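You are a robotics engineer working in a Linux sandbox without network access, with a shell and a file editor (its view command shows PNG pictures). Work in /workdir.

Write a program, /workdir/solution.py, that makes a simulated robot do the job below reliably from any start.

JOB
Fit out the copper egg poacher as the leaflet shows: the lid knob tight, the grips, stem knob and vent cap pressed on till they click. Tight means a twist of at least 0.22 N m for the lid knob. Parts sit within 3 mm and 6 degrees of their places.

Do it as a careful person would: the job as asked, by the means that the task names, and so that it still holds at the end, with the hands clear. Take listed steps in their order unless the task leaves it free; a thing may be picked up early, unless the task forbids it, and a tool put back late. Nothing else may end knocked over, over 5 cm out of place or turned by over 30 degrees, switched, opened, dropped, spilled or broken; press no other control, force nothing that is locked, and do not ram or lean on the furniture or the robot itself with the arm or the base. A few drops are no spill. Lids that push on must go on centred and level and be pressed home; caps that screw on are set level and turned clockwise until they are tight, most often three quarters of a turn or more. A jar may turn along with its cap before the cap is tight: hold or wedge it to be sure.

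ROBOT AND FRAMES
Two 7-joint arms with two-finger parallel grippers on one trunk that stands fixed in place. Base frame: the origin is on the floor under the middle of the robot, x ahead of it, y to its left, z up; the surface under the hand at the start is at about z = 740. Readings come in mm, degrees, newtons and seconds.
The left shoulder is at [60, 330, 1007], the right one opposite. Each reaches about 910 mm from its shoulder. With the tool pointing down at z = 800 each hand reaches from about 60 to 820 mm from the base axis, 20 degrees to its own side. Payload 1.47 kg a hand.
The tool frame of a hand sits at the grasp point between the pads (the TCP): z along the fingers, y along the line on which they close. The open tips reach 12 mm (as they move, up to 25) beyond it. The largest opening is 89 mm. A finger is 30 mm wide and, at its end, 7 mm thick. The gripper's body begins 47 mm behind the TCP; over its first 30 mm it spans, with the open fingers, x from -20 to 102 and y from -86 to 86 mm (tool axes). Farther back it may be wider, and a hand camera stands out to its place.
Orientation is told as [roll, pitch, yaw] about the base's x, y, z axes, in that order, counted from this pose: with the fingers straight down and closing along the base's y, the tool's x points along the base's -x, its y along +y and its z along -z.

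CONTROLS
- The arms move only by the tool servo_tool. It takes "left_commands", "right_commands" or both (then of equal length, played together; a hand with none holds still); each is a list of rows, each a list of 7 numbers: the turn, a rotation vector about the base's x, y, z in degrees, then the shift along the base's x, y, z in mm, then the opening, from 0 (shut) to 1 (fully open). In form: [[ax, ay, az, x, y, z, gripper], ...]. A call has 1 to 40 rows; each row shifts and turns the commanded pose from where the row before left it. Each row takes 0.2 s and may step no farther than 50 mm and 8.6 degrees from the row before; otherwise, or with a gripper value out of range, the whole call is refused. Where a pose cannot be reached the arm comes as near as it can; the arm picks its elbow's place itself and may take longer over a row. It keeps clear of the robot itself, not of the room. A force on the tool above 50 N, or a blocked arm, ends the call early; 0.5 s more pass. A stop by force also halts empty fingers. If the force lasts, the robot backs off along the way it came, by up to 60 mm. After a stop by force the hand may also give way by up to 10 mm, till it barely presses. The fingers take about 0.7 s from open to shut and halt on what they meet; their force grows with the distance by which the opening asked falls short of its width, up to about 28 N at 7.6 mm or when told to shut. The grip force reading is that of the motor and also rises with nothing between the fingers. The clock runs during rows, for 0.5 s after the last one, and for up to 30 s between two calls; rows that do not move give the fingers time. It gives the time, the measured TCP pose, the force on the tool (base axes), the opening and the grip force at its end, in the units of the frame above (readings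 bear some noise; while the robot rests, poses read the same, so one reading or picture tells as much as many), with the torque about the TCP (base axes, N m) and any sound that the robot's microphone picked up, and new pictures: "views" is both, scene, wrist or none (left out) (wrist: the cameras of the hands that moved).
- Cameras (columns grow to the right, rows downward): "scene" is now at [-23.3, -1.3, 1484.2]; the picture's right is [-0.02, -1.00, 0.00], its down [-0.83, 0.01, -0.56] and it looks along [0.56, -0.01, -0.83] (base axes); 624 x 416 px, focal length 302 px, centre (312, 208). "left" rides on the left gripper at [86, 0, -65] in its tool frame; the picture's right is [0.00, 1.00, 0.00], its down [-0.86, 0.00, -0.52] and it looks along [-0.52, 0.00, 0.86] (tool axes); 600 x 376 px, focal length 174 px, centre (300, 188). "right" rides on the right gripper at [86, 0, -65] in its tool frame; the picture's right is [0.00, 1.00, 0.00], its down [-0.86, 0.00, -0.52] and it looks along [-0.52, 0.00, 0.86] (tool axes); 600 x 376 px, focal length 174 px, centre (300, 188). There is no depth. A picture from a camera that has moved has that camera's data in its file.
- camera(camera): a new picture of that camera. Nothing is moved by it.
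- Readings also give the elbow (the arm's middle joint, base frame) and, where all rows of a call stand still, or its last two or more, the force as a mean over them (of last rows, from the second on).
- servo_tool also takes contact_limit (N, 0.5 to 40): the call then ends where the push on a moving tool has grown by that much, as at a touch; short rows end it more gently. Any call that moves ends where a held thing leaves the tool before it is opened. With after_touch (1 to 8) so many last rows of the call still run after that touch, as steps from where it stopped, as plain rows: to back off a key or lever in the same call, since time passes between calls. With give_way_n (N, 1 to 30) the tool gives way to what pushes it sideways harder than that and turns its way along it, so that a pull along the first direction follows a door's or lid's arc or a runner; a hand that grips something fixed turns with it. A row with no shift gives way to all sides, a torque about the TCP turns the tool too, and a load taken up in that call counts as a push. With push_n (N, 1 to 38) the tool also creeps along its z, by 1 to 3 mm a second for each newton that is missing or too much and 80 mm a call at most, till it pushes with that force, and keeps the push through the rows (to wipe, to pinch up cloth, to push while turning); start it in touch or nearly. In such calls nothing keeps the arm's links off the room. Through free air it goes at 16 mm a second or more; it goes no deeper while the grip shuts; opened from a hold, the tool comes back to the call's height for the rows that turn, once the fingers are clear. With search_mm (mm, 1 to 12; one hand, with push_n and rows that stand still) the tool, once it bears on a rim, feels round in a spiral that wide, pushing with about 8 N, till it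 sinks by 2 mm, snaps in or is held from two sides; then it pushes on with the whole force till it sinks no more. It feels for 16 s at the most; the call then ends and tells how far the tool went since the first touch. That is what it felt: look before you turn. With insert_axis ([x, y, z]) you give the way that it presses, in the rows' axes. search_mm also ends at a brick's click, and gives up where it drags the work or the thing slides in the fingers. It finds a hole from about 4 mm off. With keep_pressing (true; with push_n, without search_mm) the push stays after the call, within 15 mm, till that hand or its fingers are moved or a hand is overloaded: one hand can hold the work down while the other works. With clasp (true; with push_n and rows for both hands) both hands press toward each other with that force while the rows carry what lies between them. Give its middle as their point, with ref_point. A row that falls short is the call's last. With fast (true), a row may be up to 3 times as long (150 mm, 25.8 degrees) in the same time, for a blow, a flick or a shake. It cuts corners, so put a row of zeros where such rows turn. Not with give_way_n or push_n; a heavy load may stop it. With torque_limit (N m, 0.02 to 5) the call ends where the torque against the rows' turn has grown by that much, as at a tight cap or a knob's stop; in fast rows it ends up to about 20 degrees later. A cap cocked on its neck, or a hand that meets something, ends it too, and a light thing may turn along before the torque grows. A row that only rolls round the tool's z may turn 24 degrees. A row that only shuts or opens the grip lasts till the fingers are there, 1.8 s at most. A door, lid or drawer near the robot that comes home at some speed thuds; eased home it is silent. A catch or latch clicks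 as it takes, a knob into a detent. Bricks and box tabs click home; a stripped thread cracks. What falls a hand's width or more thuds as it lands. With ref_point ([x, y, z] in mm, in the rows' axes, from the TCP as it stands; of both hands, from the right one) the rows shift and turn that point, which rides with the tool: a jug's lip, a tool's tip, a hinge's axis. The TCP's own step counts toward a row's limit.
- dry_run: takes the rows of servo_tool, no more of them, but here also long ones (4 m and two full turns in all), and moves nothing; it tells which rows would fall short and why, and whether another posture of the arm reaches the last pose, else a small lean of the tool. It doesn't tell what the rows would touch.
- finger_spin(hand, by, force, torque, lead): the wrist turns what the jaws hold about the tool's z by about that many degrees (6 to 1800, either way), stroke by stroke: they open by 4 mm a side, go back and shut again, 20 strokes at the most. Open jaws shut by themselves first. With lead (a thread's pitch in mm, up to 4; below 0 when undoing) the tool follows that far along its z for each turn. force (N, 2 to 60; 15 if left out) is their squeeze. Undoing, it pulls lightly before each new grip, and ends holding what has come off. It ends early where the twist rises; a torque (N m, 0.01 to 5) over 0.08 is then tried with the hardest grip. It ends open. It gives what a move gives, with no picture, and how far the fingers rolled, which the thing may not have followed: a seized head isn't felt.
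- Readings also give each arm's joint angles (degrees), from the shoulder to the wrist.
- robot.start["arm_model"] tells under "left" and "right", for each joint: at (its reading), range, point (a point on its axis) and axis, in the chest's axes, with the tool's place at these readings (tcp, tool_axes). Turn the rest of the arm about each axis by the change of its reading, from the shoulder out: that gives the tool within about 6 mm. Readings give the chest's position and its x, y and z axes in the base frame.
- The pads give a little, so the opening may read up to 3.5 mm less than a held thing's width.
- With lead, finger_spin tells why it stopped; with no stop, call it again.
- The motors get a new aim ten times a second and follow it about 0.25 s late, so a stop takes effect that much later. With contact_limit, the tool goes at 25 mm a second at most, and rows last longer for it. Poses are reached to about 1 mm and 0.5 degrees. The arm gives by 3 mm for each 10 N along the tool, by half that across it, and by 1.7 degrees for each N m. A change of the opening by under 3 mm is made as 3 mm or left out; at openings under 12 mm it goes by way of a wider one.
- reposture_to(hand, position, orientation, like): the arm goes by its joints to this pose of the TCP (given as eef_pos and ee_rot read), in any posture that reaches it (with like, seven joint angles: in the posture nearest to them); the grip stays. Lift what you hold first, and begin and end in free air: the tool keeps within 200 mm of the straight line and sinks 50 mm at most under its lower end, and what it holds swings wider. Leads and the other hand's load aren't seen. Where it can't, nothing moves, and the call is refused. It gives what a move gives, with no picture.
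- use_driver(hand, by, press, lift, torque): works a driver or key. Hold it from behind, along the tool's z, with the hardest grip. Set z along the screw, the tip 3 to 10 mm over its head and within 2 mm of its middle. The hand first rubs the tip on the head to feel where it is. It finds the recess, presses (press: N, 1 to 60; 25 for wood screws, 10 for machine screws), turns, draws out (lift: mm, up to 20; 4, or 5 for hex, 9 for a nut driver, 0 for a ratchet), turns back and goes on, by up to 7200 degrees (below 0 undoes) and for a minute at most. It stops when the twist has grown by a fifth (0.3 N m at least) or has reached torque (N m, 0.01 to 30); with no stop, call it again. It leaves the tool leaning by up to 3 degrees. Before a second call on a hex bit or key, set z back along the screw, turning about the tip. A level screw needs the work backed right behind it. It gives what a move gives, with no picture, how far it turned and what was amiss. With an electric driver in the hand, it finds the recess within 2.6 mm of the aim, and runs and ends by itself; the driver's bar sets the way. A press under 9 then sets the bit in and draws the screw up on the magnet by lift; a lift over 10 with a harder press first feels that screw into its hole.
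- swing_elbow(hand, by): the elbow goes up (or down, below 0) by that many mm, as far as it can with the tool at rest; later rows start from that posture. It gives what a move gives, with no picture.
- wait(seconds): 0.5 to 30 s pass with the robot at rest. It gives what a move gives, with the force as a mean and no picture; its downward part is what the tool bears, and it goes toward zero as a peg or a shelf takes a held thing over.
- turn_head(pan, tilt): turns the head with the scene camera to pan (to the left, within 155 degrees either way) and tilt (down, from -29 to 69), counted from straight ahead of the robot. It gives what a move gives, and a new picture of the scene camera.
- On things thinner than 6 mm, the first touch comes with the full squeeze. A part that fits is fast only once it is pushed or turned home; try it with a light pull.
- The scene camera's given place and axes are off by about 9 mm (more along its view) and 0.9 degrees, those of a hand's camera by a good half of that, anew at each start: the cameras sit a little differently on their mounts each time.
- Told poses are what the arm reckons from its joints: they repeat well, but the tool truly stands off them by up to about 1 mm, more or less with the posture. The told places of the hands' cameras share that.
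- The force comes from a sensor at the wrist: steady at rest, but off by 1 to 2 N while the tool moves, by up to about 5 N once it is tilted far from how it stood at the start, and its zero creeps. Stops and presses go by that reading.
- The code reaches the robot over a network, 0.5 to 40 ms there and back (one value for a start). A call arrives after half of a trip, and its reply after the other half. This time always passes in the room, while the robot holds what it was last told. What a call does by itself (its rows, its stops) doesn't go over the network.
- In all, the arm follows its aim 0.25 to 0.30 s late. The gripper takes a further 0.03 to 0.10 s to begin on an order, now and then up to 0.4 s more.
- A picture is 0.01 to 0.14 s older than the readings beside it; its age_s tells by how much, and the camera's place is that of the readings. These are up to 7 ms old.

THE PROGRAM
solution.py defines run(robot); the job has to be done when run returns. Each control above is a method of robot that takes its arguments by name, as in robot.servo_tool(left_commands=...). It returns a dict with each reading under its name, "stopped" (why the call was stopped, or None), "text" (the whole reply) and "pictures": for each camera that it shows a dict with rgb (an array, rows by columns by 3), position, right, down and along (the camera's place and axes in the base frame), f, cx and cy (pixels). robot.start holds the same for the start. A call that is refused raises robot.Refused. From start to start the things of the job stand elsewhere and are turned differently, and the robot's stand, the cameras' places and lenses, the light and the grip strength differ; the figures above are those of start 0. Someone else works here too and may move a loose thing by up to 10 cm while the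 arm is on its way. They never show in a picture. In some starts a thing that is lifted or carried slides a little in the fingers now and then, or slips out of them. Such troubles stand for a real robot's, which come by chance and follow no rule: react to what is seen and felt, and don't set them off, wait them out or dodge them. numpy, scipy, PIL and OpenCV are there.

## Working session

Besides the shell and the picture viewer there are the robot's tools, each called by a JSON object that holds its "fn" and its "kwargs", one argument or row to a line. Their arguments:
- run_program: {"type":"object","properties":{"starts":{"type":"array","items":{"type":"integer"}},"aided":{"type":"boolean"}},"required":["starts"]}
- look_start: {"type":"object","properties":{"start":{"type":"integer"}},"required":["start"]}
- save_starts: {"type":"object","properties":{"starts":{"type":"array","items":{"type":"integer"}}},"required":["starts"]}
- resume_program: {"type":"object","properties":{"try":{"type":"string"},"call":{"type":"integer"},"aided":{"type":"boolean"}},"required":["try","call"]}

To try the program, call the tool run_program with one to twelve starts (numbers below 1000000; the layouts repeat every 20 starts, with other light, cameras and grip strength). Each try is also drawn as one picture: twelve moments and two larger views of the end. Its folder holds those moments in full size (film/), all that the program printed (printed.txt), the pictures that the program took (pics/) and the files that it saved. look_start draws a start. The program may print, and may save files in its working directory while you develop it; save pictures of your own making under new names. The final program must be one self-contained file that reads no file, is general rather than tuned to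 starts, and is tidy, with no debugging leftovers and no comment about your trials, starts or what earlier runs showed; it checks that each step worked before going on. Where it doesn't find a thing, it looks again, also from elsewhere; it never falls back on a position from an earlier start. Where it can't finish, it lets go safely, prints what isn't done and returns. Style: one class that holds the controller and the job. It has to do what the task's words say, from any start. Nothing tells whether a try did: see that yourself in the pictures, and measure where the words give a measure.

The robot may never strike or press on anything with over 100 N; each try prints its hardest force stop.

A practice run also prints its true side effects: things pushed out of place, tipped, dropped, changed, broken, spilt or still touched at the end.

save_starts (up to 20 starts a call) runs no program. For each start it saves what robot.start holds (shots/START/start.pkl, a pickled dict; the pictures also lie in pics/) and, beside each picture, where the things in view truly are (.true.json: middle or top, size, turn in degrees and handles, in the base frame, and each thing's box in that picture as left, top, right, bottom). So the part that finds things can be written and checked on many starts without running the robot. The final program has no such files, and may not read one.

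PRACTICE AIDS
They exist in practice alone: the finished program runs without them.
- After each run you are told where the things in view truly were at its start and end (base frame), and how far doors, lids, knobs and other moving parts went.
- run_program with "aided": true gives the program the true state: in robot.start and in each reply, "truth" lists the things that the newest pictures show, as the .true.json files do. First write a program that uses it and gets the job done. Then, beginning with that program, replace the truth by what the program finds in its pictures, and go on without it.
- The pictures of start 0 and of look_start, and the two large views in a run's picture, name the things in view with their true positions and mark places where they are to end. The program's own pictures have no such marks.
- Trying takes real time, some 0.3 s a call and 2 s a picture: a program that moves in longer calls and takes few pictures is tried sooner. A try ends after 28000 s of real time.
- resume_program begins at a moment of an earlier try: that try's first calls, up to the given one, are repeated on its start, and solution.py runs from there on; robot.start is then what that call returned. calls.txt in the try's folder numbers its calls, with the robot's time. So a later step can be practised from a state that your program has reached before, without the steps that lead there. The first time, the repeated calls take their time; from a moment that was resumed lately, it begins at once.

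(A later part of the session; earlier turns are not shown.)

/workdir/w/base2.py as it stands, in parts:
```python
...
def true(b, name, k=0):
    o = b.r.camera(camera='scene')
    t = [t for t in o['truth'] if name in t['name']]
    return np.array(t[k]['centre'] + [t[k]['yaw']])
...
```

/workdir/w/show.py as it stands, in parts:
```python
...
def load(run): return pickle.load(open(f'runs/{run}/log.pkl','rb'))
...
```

```bash
cd /workdir; ls; ls w runs; cat w/base.py w/kin.py w/base2.py
```

```text
pics
runs
shots
solution.py
start0
w
runs:
002_start0
003_start4
004_start4
005_start4
006_start4
007_start4
008_start4
009_start4
010_start4
011_start4
012_start4
013_start4
014_start4
015_start4

w:
a.png
b.png
ba1.py
ba2.py
base.py
base2.py
geo.py
kin.py
m0.png
m1.png
m2.png
m3.png
mount4.pkl
ov.py
p.sh
shelf.pkl
show.py
t.py
import numpy as np, cv2, pickle, math
from scipy.spatial.transform import Rotation as Rot
R0 = np.diag([-1.0, 1.0, -1.0])
CAM = np.array([86, 0, -65.])
def rpy(r, p, y):
    return Rot.from_euler('xyz', [r, p, y], degrees=True).as_matrix() @ R0
class Base:
    def __init__(s, robot):
        s.r = robot; s.last = robot.start
        s.cmd = {h: s.pose(h) for h in ('left', 'right')}
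        s.g = {h: min(1, s.last[h + '_grip_width'] / 88.8) for h in ('left', 'right')}
        s.yaw = {h: s.last[h + '_ee_rot'][2] for h in s.g}
        s.pitch = {h: s.last[h + '_ee_rot'][1] for h in s.g}
        s.log = []
        s.T = {}
        for t in robot.start.get('truth', []): s.T.setdefault(t['name'], []).append(np.array(t['centre'] + [t['yaw']]))
    def pose(s, h):
        return np.array(s.last[h + '_eef_pos'], float), rpy(*s.last[h + '_ee_rot'])
    def go(s, h, p=None, yaw=None, pitch=None, g=None, step=40, ang=8, hold=0, ok=False, **kw):
        p0, Ra = s.cmd[h]
        p = p0 if p is None else np.array(p, float)
        yaw = s.yaw[h] if yaw is None else yaw; pitch = s.pitch[h] if pitch is None else pitch
        if g is not None: s.g[h] = g
        n = max(1, math.ceil(np.linalg.norm(p - p0) / step), math.ceil(math.hypot(yaw - s.yaw[h], pitch - s.pitch[h]) / ang))
        rows = []
        for i in range(1, n + 1):
            R = rpy(0, s.pitch[h] + (pitch - s.pitch[h]) * i / n, s.yaw[h] + (yaw - s.yaw[h]) * i / n)
            rows.append([*map(float, Rot.from_matrix(R @ Ra.T).as_rotvec(degrees=True)), *map(float, (p - p0) / n), s.g[h]]); Ra = R
        rows += [[0] * 6 + [s.g[h]]] * hold
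        s.yaw[h], s.pitch[h], s.cmd[h] = yaw, pitch, (p, Ra)
        while rows:
            s.last = s.r.servo_tool(**{h + '_commands': rows[:40]}, **kw); rows = rows[40:]
            if s.last['stopped']:
                s.cmd[h] = s.pose(h)
                if ok: break
                s.save(); raise RuntimeError(s.last['stopped'])
        if 'push_n' in kw: s.cmd[h] = s.pose(h)
        return s.last
    def say(s, h, tag=''):
        L = s.last
        extra = [l for l in L['text'].split('\n') if not l.startswith(('left joints', 'right joints', 't:', 'left_', 'right_', 'chest', 'head'))]
        print(tag, L['t'], L[h + '_eef_pos'], L[h + '_ee_rot'], 'F', L[h + '_wrist_force'], 'T', L[h + '_torque'], 'w', L[h + '_grip_width'], L[h + '_grasp_force'], extra)
    def snap(s, cam, tag=''):
        o = s.r.camera(camera=cam)
        pic = dict(o['pictures'][cam]); pic['tag'] = tag; pic['cam'] = cam
        pic['state'] = {k: v for k, v in s.last.items() if k not in ('pictures', 'arm_model')}
        pic['truth'] = o.get('truth')
        s.log.append(pic)
        return pic
    def view(s, h, tgt, dist, pitch, yaw, tag, d=(-0.2, 0, 0.98), zsafe=900):
        R = rpy(0, pitch, yaw)
        p = np.array(tgt[:3], float) - R @ np.array(d) * dist - R @ CAM
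        cur = s.cmd[h][0]
        if cur[2] < zsafe: s.go(h, [cur[0], cur[1], zsafe])
        s.go(h, [p[0], p[1], max(p[2], zsafe)], yaw, pitch, hold=2)
        if p[2] < zsafe: s.go(h, p, hold=2)
        print(tag, p.round(), (s.pose(h)[0] - p).round(1), s.last[h + '_ee_rot'], s.last[h + '_joint angles'], s.last[h + '_elbow'])
        return s.snap(h, tag)
    def save(s):
        pickle.dump(s.log, open('log.pkl', 'wb'))
from scipy.optimize import least_squares
class Arm:
    def __init__(s, start, h):
        m = start['arm_model'][h]
        s.at = np.array(m['at']); s.range = np.array(m['range'])
        c = np.array(start['chest position'])
        s.point = np.array(m['point']) + c; s.axis = np.array(m['axis']); s.axis /= np.linalg.norm(s.axis, axis=1)[:, None]
        s.tcp = np.array(m['tcp']) + c; s.tool = np.array(m['tool_axes']).T
        s.side = 1 if h == 'left' else -1
        s.K = np.array([np.cross(np.eye(3), a) for a in s.axis])
    def fk(s, q):
        R, t, P, A = np.eye(3), np.zeros(3), [], []
        for a, p, K, d in zip(s.axis, s.point, s.K, np.radians(q - s.at)):
            P.append(R @ p + t); A.append(R @ a)
            Q = np.eye(3) + math.sin(d) * K + (1 - math.cos(d)) * K @ K
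            t = t + R @ (p - Q @ p); R = R @ Q
        return R @ s.tcp + t, R @ s.tool, np.array(P), np.array(A)
    def ik(s, p, R, q0=None):
        d = p - s.point[0]; az = math.degrees(math.atan2(d[1], d[0]))
        yaw = math.degrees(math.atan2(R[1, 1], R[0, 1])) - 90
        q = np.array([-s.side * az, 0, 0, 130, 0, 45, (s.side * (yaw - az)) % 360 - 180.]) if q0 is None else np.array(q0, float)
        q[6] = np.clip(q[6], -170, 170)
        def res(q):
            t, Q, P, A = s.fk(q)
            return np.r_[t - p, 300 * Rot.from_matrix(Q @ R.T).as_rotvec(), 0.01 * q[2], 0.01 * q[4], 0.3 * max(0, q[3] - 173)]
        o = least_squares(res, q, bounds=(s.range[:, 0], s.range[:, 1]), max_nfev=60)
        return o.x, np.linalg.norm(o.fun[:6])
class B2(Base):
    def __init__(s, robot):
        super().__init__(robot); s.arm = {h: Arm(robot.start, h) for h in ('left', 'right')}
    def sync(s, h):
        s.cmd[h] = s.pose(h); s.yaw[h] = s.last[h + '_ee_rot'][2]; s.pitch[h] = s.last[h + '_ee_rot'][1]
    def jump(s, h, p, yaw, pitch=0):
        q, e = s.arm[h].ik(np.array(p, float), rpy(0, pitch, yaw))
        t = s.last['t']
        s.last = s.r.reposture_to(hand=h, position=[float(v) for v in p], orientation=[0, pitch, (yaw + 180) % 360 - 180], like=[float(v) for v in q])
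        s.sync(h)
        if np.abs(q - s.last[h + '_joint angles']).max() > 20: print('jump', np.round(p), yaw, 'dt %.1f' % (s.last['t'] - t), 'ik', q.round(), round(e, 1), 'got', np.round(s.last[h + '_joint angles']), (s.pose(h)[0] - p).round(1), s.last['stopped'])
        if s.last['stopped']: s.save(); raise RuntimeError
    def mv(s, h, p=None, yaw=None, fix=0, **kw):
        s.sync(h)
        if yaw is not None: yaw = s.yaw[h] + (yaw - s.yaw[h] + 180) % 360 - 180
        p = s.cmd[h][0] if p is None else np.array(p, float)
        p0, R0_ = s.cmd[h]
        s.go(h, p, yaw, **kw)
        for k in range(fix):
            e = p - s.pose(h)[0]
            if np.linalg.norm(e) < 0.5: break
            s.last = s.r.servo_tool(**{h + '_commands': [[0, 0, 0, *map(float, e), s.g[h]], [0] * 6 + [s.g[h]]]})
    def rel(s, h, d=(0, 0, 0), n=1, g=None, rz=0, hold=0, **kw):
        if g is not None: s.g[h] = g
        s.last = s.r.servo_tool(**{h + '_commands': [[0, 0, rz / n, *[float(v) / n for v in d], s.g[h]]] * n + [[0] * 6 + [s.g[h]]] * hold}, **kw)
        s.sync(h)
    def tr(s, *names):
        o = s.r.camera(camera='scene')
        print('   truth', [(t['name'], t['centre'], t['yaw'], t['tilt'], t['foot_top_z']) for t in o['truth'] if any(n in t['name'] for n in names)])
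def tip(w): return 12 + 55 * math.sqrt(1 - ((35.465 - (88.8 - w) / 2) / 55) ** 2) - 42.04
def u(a): return np.array([math.cos(math.radians(a)), math.sin(math.radians(a)), 0])
def true(b, name, k=0):
    o = b.r.camera(camera='scene')
    t = [t for t in o['truth'] if name in t['name']]
    return np.array(t[k]['centre'] + [t[k]['yaw']])
def pick(b, h, xy, yaw, w, wopen, ztip, tag):
    b.jump(h, (*xy[:2], 900), yaw)
    b.rel(h, g=wopen / 88.8)
    z = 740 + ztip + tip(w)
    b.mv(h, (*xy[:2], z + 25), yaw, pitch=0, fix=2); b.snap(h, tag + '-pre')
    b.mv(h, (*xy[:2], z), step=8, fix=1)
    b.rel(h, g=0.0); b.say(h, 'closed')
    b.rel(h, (0, 0, 110), 4, hold=3); b.say(h, 'lifted'); b.snap(h, tag)
def pinch(b, h, xy, z, yaws, wopen):
    for y in yaws:
        b.rel(h, g=wopen / 88.8)
        b.mv(h, (*xy[:2], z + 30), y, pitch=0, fix=1); b.mv(h, (*xy[:2], z), fix=2, step=10)
        b.rel(h, g=0.0, hold=1); b.say(h, 'pinch')
        p = b.pose(h)[0]
        if y != yaws[-1]:
            b.rel(h, g=wopen / 88.8); b.rel(h, (0, 0, 30), 2)
    return p
def ramp(b, h, fs):
    for f in fs:
        b.rel(h, hold=5, push_n=f); b.say(h, f'push{f}')
        if 'heard' in b.last['text']: break
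```

```bash
cd /workdir; cat w/show.py w/geo.py w/ov.py w/ba2.py; cat w/p.sh; ls shots/0 shots/0/pics; cat shots/0/pics/*scene*.true.json | head -80
```

```text
import pickle,cv2,numpy as np,sys
def load(run): return pickle.load(open(f'runs/{run}/log.pkl','rb'))
def proj(p,X):
    d=np.asarray(X,float)-np.array(p['position']); z=d@np.array(p['along'])
    return np.stack([p['cx']+p['f']*(d@np.array(p['right']))/z, p['cy']+p['f']*(d@np.array(p['down']))/z],-1)
def crop(p,c,w,h,k,rot=True,gain=1.0):
    M=np.array([[k,0,w/2-k*c[0]],[0,k,h/2-k*c[1]]],float)
    im=cv2.warpAffine(p['rgb'][...,::-1].copy(),M,(w,h),flags=cv2.INTER_CUBIC)
    im=np.clip(im*gain,0,255).astype(np.uint8)
    if rot: im=cv2.rotate(im,cv2.ROTATE_180)
    cv2.putText(im,str(p.get('tag','')),(3,14),0,0.5,(0,255,255),1)
    return im
def grid(ims,n,fn='w/a.png'):
    ims=list(ims)
    while len(ims)%n: ims.append(np.zeros_like(ims[0]))
    cv2.imwrite(fn,np.vstack([np.hstack(ims[i:i+n]) for i in range(0,len(ims),n)]))
import sys; sys.path.insert(0,'w')
from show import *
from scipy.spatial.transform import Rotation as Rot
from scipy.optimize import least_squares
from scipy.ndimage import map_coordinates
def camof(p,m):
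    R=np.array([p['right'],p['down'],p['along']]); u,_,v=np.linalg.svd(R); R=u@v
    o=np.array(p['position'])+R.T@m[:3]; R=Rot.from_rotvec(m[3:6],degrees=True).as_matrix()@R
    return o,R
def pr(p,m,X):
    o,R=camof(p,m); d=(X-o)@R.T; z=np.maximum(d[...,2:],5); xy=d[...,:2]/z
    if len(m)>6:
        r2=(xy**2).sum(-1,keepdims=True); xy=xy*(1+m[6]*0.01+m[7]*0.01*r2)
        return xy*p['f']+[p['cx']-0.5+m[8],p['cy']-0.5+m[9]]
    return xy*p['f']+[p['cx']-0.5,p['cy']-0.5]
def edges(p,uv,n,L,sign=1,mode='chroma'):
    im=p['rgb'].astype(np.float32)
    t=np.arange(-L-3,L+3.01,0.25); P=uv[:,None]+t[None,:,None]*n[:,None]
    prof=np.stack([map_coordinates(im[...,c],[P[...,1],P[...,0]],order=1,mode='nearest') for c in range(3)],-1)
    from scipy.ndimage import gaussian_filter1d as gf
    ch=np.clip((prof[...,2]-prof[...,0])/(prof[...,2]+prof[...,0]+10),0.05,0.25)
    g=np.linalg.norm(gf(prof,2.5,axis=1,order=1),axis=-1)*4
    if mode=='chroma':
        s=gf(ch,4,axis=1,order=1)*4*sign; s[:,abs(t)>L]=-1; i0=s.argmax(1); good=s.max(1)>0.03
        g=np.where(abs(t[None]-t[i0][:,None])<=1.5,g,0)
    else:
        g[:,abs(t)>L]=0; good=g.max(1)>3
    i=np.clip(g.argmax(1),1,len(t)-2); k=np.arange(len(i)); a,b,c=g[k,i-1],g[k,i],g[k,i+1]
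    good&=(a>0)&(c>0)&(uv[:,0]>4)&(uv[:,0]<595)&(uv[:,1]>4)&(uv[:,1]<371)
    d=t[i]+0.25*0.5*(a-c)/np.minimum(a-2*b+c,-1e-6)
    e=uv+n*np.where(good,d,0)[:,None]
    good&=e[:,1]<215
    return e,good
def circ(c,r,z,a):
    return np.stack([c[0]+r*np.cos(a),c[1]+r*np.sin(a),z+0*a],-1)
from geo import *
M=pickle.load(open('w/mount4.pkl','rb'))
A=np.linspace(0,2*np.pi,73)
def ov(p,c,curves,k,w=600,h=500,m=None,gain=1.2):
    m=M[p['cam']] if m is None else m
    u=pr(p,m,np.array(c,float)); im=crop(dict(p,tag=''),u,w,h,k,rot=False,gain=gain)
    for X in curves:
        q=(pr(p,m,np.array(X,float))-u)*k+[w/2,h/2]
        cv2.polylines(im,[(q*16).round().astype(np.int32)],False,(0,255,0),1,cv2.LINE_AA,4)
    im=cv2.rotate(im,cv2.ROTATE_180); cv2.putText(im,p['tag'],(3,14),0,0.5,(0,255,255),1); return im
def place(X,pose):
    a=np.radians(pose[2]); R=np.array([[np.cos(a),-np.sin(a),0],[np.sin(a),np.cos(a),0],[0,0,1]]); return np.array(X,float)@R.T+[pose[0],pose[1],740]
def C(r,z,x=0,y=0): return circ((x,y),r,z,A)
def ortho(p,pose,z,k,w=600,h=500,m=None,gain=1.2,c=(0,0)):
    m=M[p['cam']] if m is None else m
    U,V=np.meshgrid((np.arange(w)-w/2)/k+c[0],-(np.arange(h)-h/2)/k+c[1])
    uv=pr(p,m,place(np.stack([U,V,z+0*U],-1),pose)).astype(np.float32)
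    im=np.clip(cv2.remap(p['rgb'][...,::-1].copy(),uv[...,0],uv[...,1],cv2.INTER_CUBIC)*gain,0,255).astype(np.uint8)
    cv2.putText(im,p['tag'],(3,14),0,0.5,(0,255,255),1); return im
def tri(obs):
    Am=np.zeros((3,3)); b=np.zeros(3)
    for p,uv in obs:
        o,R=camof(p,M[p['cam']]); d=R.T@np.array([(uv[0]-p['cx']+.5)/p['f'],(uv[1]-p['cy']+.5)/p['f'],1]); d/=np.linalg.norm(d)
        Q=np.eye(3)-np.outer(d,d); Am+=Q; b+=Q@o
    return np.linalg.solve(Am,b)
L={p['tag']:p for r in ('003_start4','004_start4','006_start4') for p in load(r)}
L3={p['tag']:p for p in load('003_start4')}
from ov import *
def hullpts(p,m,X,step=2.0):
    uv=pr(p,m,X); h=cv2.convexHull(uv.astype(np.float32),returnPoints=False,clockwise=False)[:,0]
    a=uv[h]; b=np.roll(a,-1,0); l=np.linalg.norm(b-a,axis=1); s=np.r_[0,np.cumsum(l)]
    t=np.arange(0,s[-1],step); i=np.searchsorted(s,t,side='right')-1; w=(t-s[i])/l[i]
    d=(b-a)[i]/l[i][:,None]; n=np.c_[d[:,1],-d[:,0]]
    if ((a[i]-a.mean(0))*n).sum()<0: n=-n
    return h[i],np.roll(h,-1)[i],w,n
def fit(model,x0,tags,mask=None,Ws=(6,4,2,1.5,1.5),prior=None,mode='chroma',sign=1,ms=None):
    x=np.array(x0,float)
    for W in Ws:
        E=[]
        for t in tags:
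            p=L[t] if isinstance(t,str) else t; m=M[p['cam']] if ms is None or t not in ms else ms[t]
            for j,X in enumerate(model(x)):
                i0,i1,w,n=hullpts(p,m,X); uv=pr(p,m,X); u=uv[i0]*(1-w[:,None])+uv[i1]*w[:,None]
                e,g=edges(p,u,n,W,mode=mode,sign=sign)
                if mask: g&=mask(j,X[i0]*(1-w[:,None])+X[i1]*w[:,None])
                E.append((p,m,j,i0[g],i1[g],w[g,None],n[g],e[g]))
        def res(x):
            Xs=model(x); r=[]
            for p,m,j,i0,i1,w,n,e in E:
                uv=pr(p,m,Xs[j]); r.append(((uv[i0]*(1-w)+uv[i1]*w-e)*n).sum(1))
            return np.concatenate(r+[(x-x0)*(0.05 if prior is None else np.array(prior))])
        x=least_squares(res,x,loss='cauchy',f_scale=0.2*W).x
    r=res(x); print(x.round(2),len(r),np.median(abs(r)).round(2)); return x
def rev(c,prof): return np.vstack([circ(c,r,740+z,A[:-1]) for r,z in prof])
if __name__=='__main__':
    pt=['pan','pan2','lug','lug2','pan20','pan90','pan180','pan270','panR','rack','rack20','rack90']
    def lugs(x):
        return [place([[s*a,b*x[4],z] for a in(80,x[3]) for b in(-1,1) for z in(x[5],x[5]-x[6])],x[:3]) for s in(1,-1)]
    print('lug'); fit(lugs,[438,90,-83,123,24,51,3],pt,mask=lambda j,X:np.hypot(X[:,0]-438,X[:,1]-90)>104)
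    print('pan rim'); fit(lambda x:[rev(x,[(x[2],x[3])])],[438,90,91,66],['pan','pan2','pan20','pan90','pan180','pan270','panR'],Ws=(2,1.5,1.5))
    print('cup'); fit(lambda x:[rev(x,[(x[2],x[3]),(x[2],x[4]),(x[5],0)])],[354,333,28,25,23,19],['cup','cup2','stem','cups90','cups180','rack180','grips90','grips20'],Ws=(3,2,1.5,1.5))
    def cyl(x): return [rev(x,[(x[2]-x[4],x[3]),(x[2]-0.3*x[4],x[3]-0.3*x[4]),(x[2],x[3]-x[4]),(x[2],0)])]
    sm=['small-20','small-90','small-180','small-270']
    print('stem'); fit(cyl,[321,263,10,14,2],['stem','grips90','grips20','cup'],mode='g',Ws=(2,1.5,1.5))
    print('vent'); fit(cyl,[224,-232,7.5,14,2],sm+['vent'],Ws=(3,2,1.5,1.5))
    print('collar'); fit(cyl,[289,-150,21,9,0.5],sm+['collar','vent'],Ws=(3,2,1.5,1.5))
    print('knob'); fit(lambda x:[rev(x,[(x[2]-x[4],x[3]),(x[2]-0.3*x[4],x[3]-0.3*x[4]),(x[2],x[3]-x[4]),(x[2],x[5]),(x[6],0)])],[317,-377,17,26,3,12,11],sm+['knob','vent','lid-20','lid-90','g0.2'],Ws=(3,2,1.5,1.5))
    def grip(x):
        a=np.radians(np.arange(0,360,15)+7.5); out=[]
        for z,ins in ((0,0),(x[5]-x[7],0),(x[5]-0.3*x[7],0.3*x[7]),(x[5],x[7])):
            out.append(np.c_[np.sign(np.cos(a))*(x[3]-x[6])+(x[6]-ins)*np.cos(a),np.sign(np.sin(a))*(x[4]-x[6])+(x[6]-ins)*np.sin(a),z+0*a])
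        return [place(np.vstack(out),x[:3])]
    print('grip'); fit(grip,[272,154,165,14,28,15,4,3],['grips90','grips20','pan20','pan90','pan270','stem'],Ws=(3,2,1.5,1.5))
    print('grip'); fit(grip,[252,257,-164,14,28,15,4,3],['grips90','grips20','cups180','stem'],Ws=(3,2,1.5,1.5))
    lt=['lid-20','lid-90','lid-180','lid-270','g0.2','small-90']
    print('lid'); fit(lambda x:[rev(x,[(x[2],x[3])])],[467.5,-185.5,91.5,7],lt,Ws=(2,1.5,1.5))
    print('lid cu'); fit(lambda x:[rev(x,[(x[2],x[3])])],[467.5,-185.5,82,8],lt[:5],Ws=(4,2,1.5,1.5),mode='g')
#!/bin/bash
d=$(ls -d runs/*_start* | tail -1); [ -n "$1" ] && d=$(ls -d runs/$1* | tail -1)
sed -E 's/"(left|right) joints allow[^"]*",? ?//g; s/\[\]$//' $d/printed.txt
shots/0:
pics
start.pkl

shots/0/pics:
000_left.json
000_left.png
000_left.true.json
000_right.json
000_right.png
000_right.true.json
000_scene.json
000_scene.png
000_scene.true.json
{"time_s": 0.0, "things": [{"name": "copper pan", "centre": [486.0, -44.0, 773.0], "size": [246.0, 181.0, 66.0], "yaw": -90.0, "tilt": 0, "foot_top_z": [740.0, 806.0], "box": [283, 170, 372, 231]}, {"name": "cup rack", "centre": [617.0, 385.0, 752.0], "size": [167.0, 167.0, 24.0], "yaw": 114.0, "tilt": 0, "foot_top_z": [740.0, 764.0], "box": [163, 157, 217, 197]}, {"name": "egg cup", "centre": [386.0, 163.0, 761.0], "size": [56.0, 56.0, 42.0], "yaw": 164.0, "tilt": 0, "foot_top_z": [740.0, 782.0], "box": [241, 225, 262, 245]}, {"name": "egg cup", "centre": [457.0, 321.0, 761.0], "size": [56.0, 56.0, 42.0], "yaw": -9.0, "tilt": 0, "foot_top_z": [740.0, 782.0], "box": [188, 203, 209, 224]}, {"name": "egg cup", "centre": [347.0, 315.0, 761.0], "size": [56.0, 56.0, 42.0], "yaw": -47.0, "tilt": 0, "foot_top_z": [740.0, 782.0], "box": [181, 238, 204, 259]}, {"name": "egg cup", "centre":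 [548.0, 138.0, 761.0], "size": [56.0, 56.0, 42.0], "yaw": -40.0, "tilt": 0, "foot_top_z": [740.0, 782.0], "box": [256, 178, 275, 197]}, {"name": "copper lid", "centre": [522.0, -398.0, 762.0], "size": [183.0, 183.0, 44.0], "yaw": -100.0, "tilt": 0, "foot_top_z": [740.0, 783.0], "box": [412, 172, 475, 222]}, {"name": "brass knob collar", "centre": [522.0, -232.0, 744.0], "size": [42.0, 42.0, 9.0], "yaw": -102.0, "tilt": 0, "foot_top_z": [740.0, 749.0], "box": [381, 190, 395, 203]}, {"name": "side grip", "centre": [297.0, -28.0, 747.0], "size": [28.0, 56.0, 15.0], "yaw": -169.0, "tilt": 0, "foot_top_z": [740.0, 755.0], "box": [312, 260, 335, 274]}, {"name": "side grip", "centre": [341.0, -160.0, 747.0], "size": [28.0, 56.0, 15.0], "yaw": 143.0, "tilt": 0, "foot_top_z": [740.0, 755.0], "box": [361, 242, 383, 260]}, {"name": "stem knob", "centre": [366.0, -5.0, 747.0], "size": [20.0, 20.0, 14.0], "yaw": -38.0, "tilt": 0, "foot_top_z": [740.0, 754.0], "box": [310, 240, 317, 248]}, {"name": "lid knob", "centre": [357.0, -334.0, 753.0], "size": [34.0, 34.0, 26.0], "yaw": -94.0, "tilt": 0, "foot_top_z": [740.0, 766.0], "box": [429, 236, 444, 250]}, {"name": "vent cap", "centre": [451.0, -214.0, 747.0], "size": [15.0, 15.0, 14.0], "yaw": 8.0, "tilt": 0, "foot_top_z": [740.0, 754.0], "box": [383, 213, 389, 220]}, {"name": "leaflet", "centre": [720.0, -20.0, 873.0], "size": [420.0, 193.0, 265.0], "yaw": -94.0, "tilt": 0, "foot_top_z": [740.0, 1005.0], "box": [245, 69, 395, 175]}]}
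```

View /workdir/start0/pics/000_scene.png

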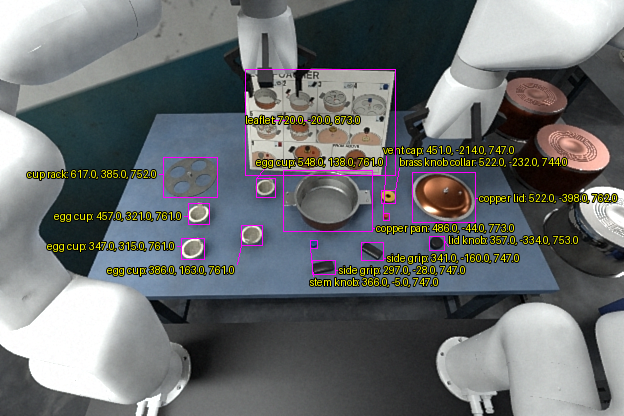

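```bash
cd /workdir; cat > w/lay.py <<'E'
import json,glob,pickle,numpy as np
def truth(k):
    T={}
    for f in sorted(glob.glob(f'/workdir/shots/{k}/pics/*.true.json')):
        for t in json.load(open(f))['things']:
            T[(t['name'],tuple(t['centre']))]=t
    return list(T.values())
if __name__=='__main__':
  for k in range(20):
    print(k,' '.join('%s(%d,%d,%d)'%(t['name'].split()[-1] if t['name']!='stem knob' else 'stem',t['centre'][0],t['centre'][1],t['yaw']) for t in sorted(truth(k),key=lambda t:t['name'])))
    s=pickle.load(open(f'shots/{k}/start.pkl','rb')); print('    ',s['left_eef_pos'],s['left_ee_rot'],s['right_eef_pos'],s['right_ee_rot'],s['head pan, tilt'],s['pictures']['scene']['f'],s['pictures']['left']['f'],s['pictures']['right']['f'], s['chest position'])
E
python w/lay.py
```

```text
0 collar(522,-232,-102) lid(522,-398,-100) pan(486,-44,-90) rack(617,385,114) cup(386,163,164) cup(457,321,-9) cup(347,315,-47) cup(548,138,-40) leaflet(720,-20,-94) knob(357,-334,-94) grip(297,-28,-169) grip(341,-160,143) stem(366,-5,-38) cap(451,-214,8)
     [538.3, 74.9, 1105.1] [-0.1, 0.0, 0.0] [393.4, -244.0, 1073.3] [0.0, -0.1, 0.1] [-1.0, 55.7] 301.6 174.5 174.5 [0.1, -0.1, 1007.0]
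1 collar(378,-245,5) lid(551,-304,-94) pan(565,-20,-90) rack(637,255,-73) cup(397,173,-19) cup(405,290,7) cup(560,487,110) cup(489,159,77) knob(402,-367,-140) grip(392,42,-43) grip(707,47,-148) stem(587,386,-85) cap(402,-105,154)
     [415.3, 205.0, 1040.5] [-0.1, 0.0, 0.1] [464.1, -205.4, 997.5] [0.0, -0.2, 0.1] [5.5, 54.2] 260.5 174.5 174.5 [-0.1, -0.1, 1007.0]
2 collar(305,-155,-53) lid(484,-169,-91) pan(464,161,-172) rack(443,402,-43) cup(273,352,-7) cup(243,596,-11) cup(487,574,124) cup(259,434,177) leaflet(744,179,-96) knob(289,-266,-157) grip(255,171,115) grip(318,-33,73) stem(319,549,62) cap(217,-203,-28)
     [432.3, 275.6, 1005.1] [0.0, 0.0, 0.0] [461.1, -40.0, 1025.2] [0.0, 0.0, 0.0] [19.6, 61.1] 311.8 174.5 174.5 [-0.1, 0.0, 1007.0]
3 collar(316,-270,96) lid(495,-298,50) pan(475,31,-169) rack(531,399,78) cup(490,555,-37) cup(309,297,13) cup(291,403,97) cup(384,212,23) knob(298,-349,-95) grip(295,84,-28) grip(285,-12,-173) stem(376,324,152) cap(588,-141,58)
     [367.1, 136.6, 1093.4] [0.0, 0.0, 0.0] [429.4, -172.7, 1005.1] [0.0, 0.0, 0.0] [4.4, 57.8] 261.5 174.5 174.5 [-0.1, 0.0, 1007.1]
4 collar(289,-150,-89) lid(468,-185,157) pan(438,90,-83) rack(504,347,78) cup(260,481,-19) cup(250,394,-7) cup(305,578,100) cup(354,333,104) leaflet(727,92,-88) knob(317,-377,93) grip(252,257,-164) grip(272,154,165) stem(321,263,117) cap(224,-232,39)
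     [389.9, 249.3, 1100.3] [0.1, -0.1, 0.0] [447.7, -117.3, 1028.7] [0.0, 0.0, 0.0] [10.0, 60.8] 275.3 174.5 174.5 [-0.0, 0.1, 1007.0]
5 collar(240,-260,78) lid(397,-391,-4) pan(415,-70,-90) rack(498,192,22) cup(256,-44,-72) cup(503,381,89) cup(290,401,76) cup(297,189,-18) knob(241,-443,115) grip(574,-58,-97) grip(571,-195,43) stem(333,258,-3) cap(339,-267,177)
     [389.6, 30.0, 1086.0] [0.0, 0.0, -0.1] [357.1, -293.8, 1104.8] [0.0, 0.0, 0.1] [-0.1, 60.2] 258.7 174.5 174.5 [0.0, -0.0, 1007.1]
6 collar(290,-225,-129) lid(505,-270,-10) pan(487,40,84) rack(665,324,-178) cup(422,279,-145) cup(403,374,-65) cup(315,306,-1) cup(319,173,120) leaflet(744,-67,-90) knob(339,-319,54) grip(331,51,151) grip(285,-112,-60) stem(334,463,-106) cap(284,-442,107)
     [442.1, 136.3, 1064.2] [-0.2, 0.0, 0.2] [481.1, -291.1, 1004.8] [0.0, 0.0, -0.1] [-0.1, 55.9] 322.5 174.5 174.5 [-0.1, -0.1, 1007.0]
7 collar(398,-453,112) lid(597,-362,91) pan(517,-90,-90) rack(720,253,-94) cup(398,162,-11) cup(356,9,86) cup(499,444,128) cup(678,-38,5) knob(330,-291,174) grip(538,179,-49) grip(505,94,-120) stem(606,102,-43) cap(345,-381,-166)
     [389.1, 36.8, 1086.7] [0.0, 0.0, -0.1] [382.8, -366.0, 1075.0] [-0.1, 0.0, -0.1] [0.4, 54.8] 233.6 174.5 174.5 [-0.1, -0.2, 1007.1]
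8 collar(249,20,-74) lid(525,-339,73) pan(410,-32,-90) rack(510,211,-85) cup(330,258,-53) cup(441,438,-145) cup(313,355,-81) cup(260,148,39) leaflet(734,14,-95) knob(341,-355,-125) grip(555,7,94) grip(240,-49,-99) stem(221,287,-139) cap(277,-205,-174)
     [440.2, 143.3, 1032.1] [0.0, 0.0, 0.0] [416.9, -200.9, 1054.9] [0.0, -0.1, 0.0] [-0.5, 59.2] 234.9 174.5 174.5 [-0.0, -0.1, 1006.9]
9 collar(476,-153,2) lid(715,-225,70) pan(720,99,178) rack(710,318,-79) cup(501,421,89) cup(524,275,87) cup(501,516,-22) cup(519,155,56) knob(550,-424,-51) grip(522,73,85) grip(509,-98,98) stem(740,460,-4) cap(565,-349,-27)
     [439.3, 146.4, 1038.7] [0.0, 0.0, 0.0] [409.5, -215.8, 1045.9] [0.0, -0.1, 0.0] [2.6, 48.6] 250.4 174.5 174.5 [-0.1, 0.2, 1007.1]
10 collar(464,-136,179) lid(530,-343,-44) pan(401,31,-92) rack(509,451,82) cup(243,115,155) cup(341,368,140) cup(557,283,-78) cup(322,238,-79) leaflet(742,26,-92) knob(236,-216,-174) grip(243,342,64) grip(336,-414,-16) stem(552,134,-172) cap(211,-323,-19)
     [384.1, 74.3, 1061.4] [0.2, 0.1, -0.2] [360.0, -291.1, 1084.3] [0.0, 0.0, 0.0] [4.5, 61.2] 241.1 174.5 174.5 [0.2, 0.0, 1006.8]
11 collar(363,-264,13) lid(586,-415,75) pan(406,-80,-92) rack(478,219,-98) cup(249,-116,82) cup(282,205,12) cup(308,359,111) cup(322,110,64) leaflet(701,18,-90) knob(258,-187,-83) grip(263,16,-78) grip(553,-195,1) stem(213,290,-175) cap(395,-383,84)
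     [462.5, 25.6, 1029.4] [0.0, 0.0, 0.2] [408.3, -339.1, 1050.1] [0.0, 0.0, 0.1] [-2.2, 58.0] 235.4 174.5 174.5 [0.1, -0.2, 1007.1]
12 collar(405,-459,154) lid(524,-301,-78) pan(465,30,-90) rack(588,306,-97) cup(390,545,141) cup(419,232,8) cup(308,423,-58) cup(606,87,-60) knob(300,-51,177) grip(324,12,97) grip(280,-190,153) stem(394,395,56) cap(340,-190,166)
     [369.8, 129.0, 1075.2] [-0.3, 0.2, 0.4] [413.7, -264.7, 1060.2] [0.0, 0.0, 0.0] [3.8, 56.9] 274.2 174.5 174.5 [-0.1, 0.1, 1007.1]
13 collar(467,-199,-91) lid(576,-376,-89) pan(565,-20,-90) rack(723,330,164) cup(398,159,-12) cup(519,339,-1) cup(423,420,15) cup(560,178,46) knob(436,-33,-78) grip(369,-38,-174) grip(403,32,68) stem(459,229,-137) cap(545,-183,-148)
     [435.0, 158.0, 1024.7] [0.0, 0.0, 0.0] [407.6, -219.6, 1053.8] [0.0, 0.0, 0.0] [2.6, 53.9] 274.3 174.5 174.5 [0.1, -0.1, 1007.0]
14 collar(495,-83,-50) lid(670,-203,37) pan(639,96,-94) rack(700,374,-73) cup(446,328,-12) cup(542,449,-22) cup(559,620,-46) cup(534,307,61) knob(494,-163,66) grip(417,112,-174) grip(496,157,-3) stem(445,220,-51) cap(585,-378,5)
     [406.5, 221.2, 1032.6] [0.0, 0.0, 0.0] [424.2, -184.9, 1065.5] [0.1, 0.0, 0.0] [10.3, 50.7] 304.6 174.5 174.5 [0.0, 0.0, 1007.0]
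15 collar(286,-172,-93) lid(452,-362,-107) pan(415,-20,-90) rack(563,240,119) cup(241,207,102) cup(371,426,112) cup(265,21,-85) cup(369,319,-141) leaflet(684,-101,-90) knob(263,-284,93) grip(545,29,-171) grip(274,113,92) stem(461,469,139) cap(212,-232,-78)
     [424.2, 185.5, 1081.2] [0.0, 0.0, 0.1] [416.1, -202.8, 1028.4] [0.0, 0.0, 0.1] [-2.3, 59.7] 301.6 174.5 174.5 [0.1, -0.1, 1007.0]
16 collar(255,42,-119) lid(473,-199,34) pan(440,103,177) rack(597,336,-61) cup(362,376,-65) cup(256,484,-141) cup(426,628,0) cup(418,267,19) leaflet(744,-24,-91) knob(223,-273,-54) grip(270,179,-26) grip(255,-45,35) stem(526,520,81) cap(280,-184,-17)
     [383.4, 258.5, 1068.9] [0.0, 0.0, 0.0] [433.7, -161.1, 1064.5] [0.0, 0.0, 0.0] [11.7, 59.0] 322.4 174.5 174.5 [-0.1, -0.1, 1006.9]
17 collar(385,-199,84) lid(568,-258,-70) pan(515,30,-90) rack(621,296,-74) cup(353,174,-16) cup(403,347,148) cup(595,485,-154) cup(463,243,51) knob(351,-326,-142) grip(372,48,-135) grip(345,-53,-168) stem(475,550,166) cap(308,-210,-12)
     [435.0, 157.4, 1043.5] [0.0, 0.0, 0.0] [413.2, -207.7, 1060.0] [0.1, -0.2, 0.3] [2.4, 54.9] 238.5 174.5 174.5 [0.0, -0.0, 1007.0]
18 collar(312,-157,-168) lid(533,-329,-41) pan(421,23,-90) rack(518,298,-175) cup(312,461,160) cup(291,350,29) cup(518,480,103) cup(368,238,48) leaflet(744,84,-96) knob(285,-279,94) grip(273,142,161) grip(284,32,14) stem(237,255,-97) cap(339,-330,72)
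     [439.2, 146.3, 1061.7] [0.0, 0.0, 0.1] [397.1, -237.9, 1053.5] [-0.1, -0.1, 0.0] [5.0, 59.0] 236.7 174.5 174.5 [0.1, 0.0, 1007.1]
19 collar(242,-106,47) lid(433,-282,144) pan(415,80,-90) rack(601,448,74) cup(248,276,-32) cup(370,586,-31) cup(554,261,-51) cup(340,279,85) leaflet(724,22,-91) knob(448,-104,-126) grip(564,20,137) grip(537,-101,155) stem(424,298,-76) cap(315,-96,165)
     [399.3, 233.7, 1046.4] [0.1, -0.1, -0.3] [380.0, -94.9, 1096.6] [0.0, 0.0, 0.0] [9.3, 58.2] 305.5 174.5 174.5 [-0.1, -0.1, 1007.0]
```

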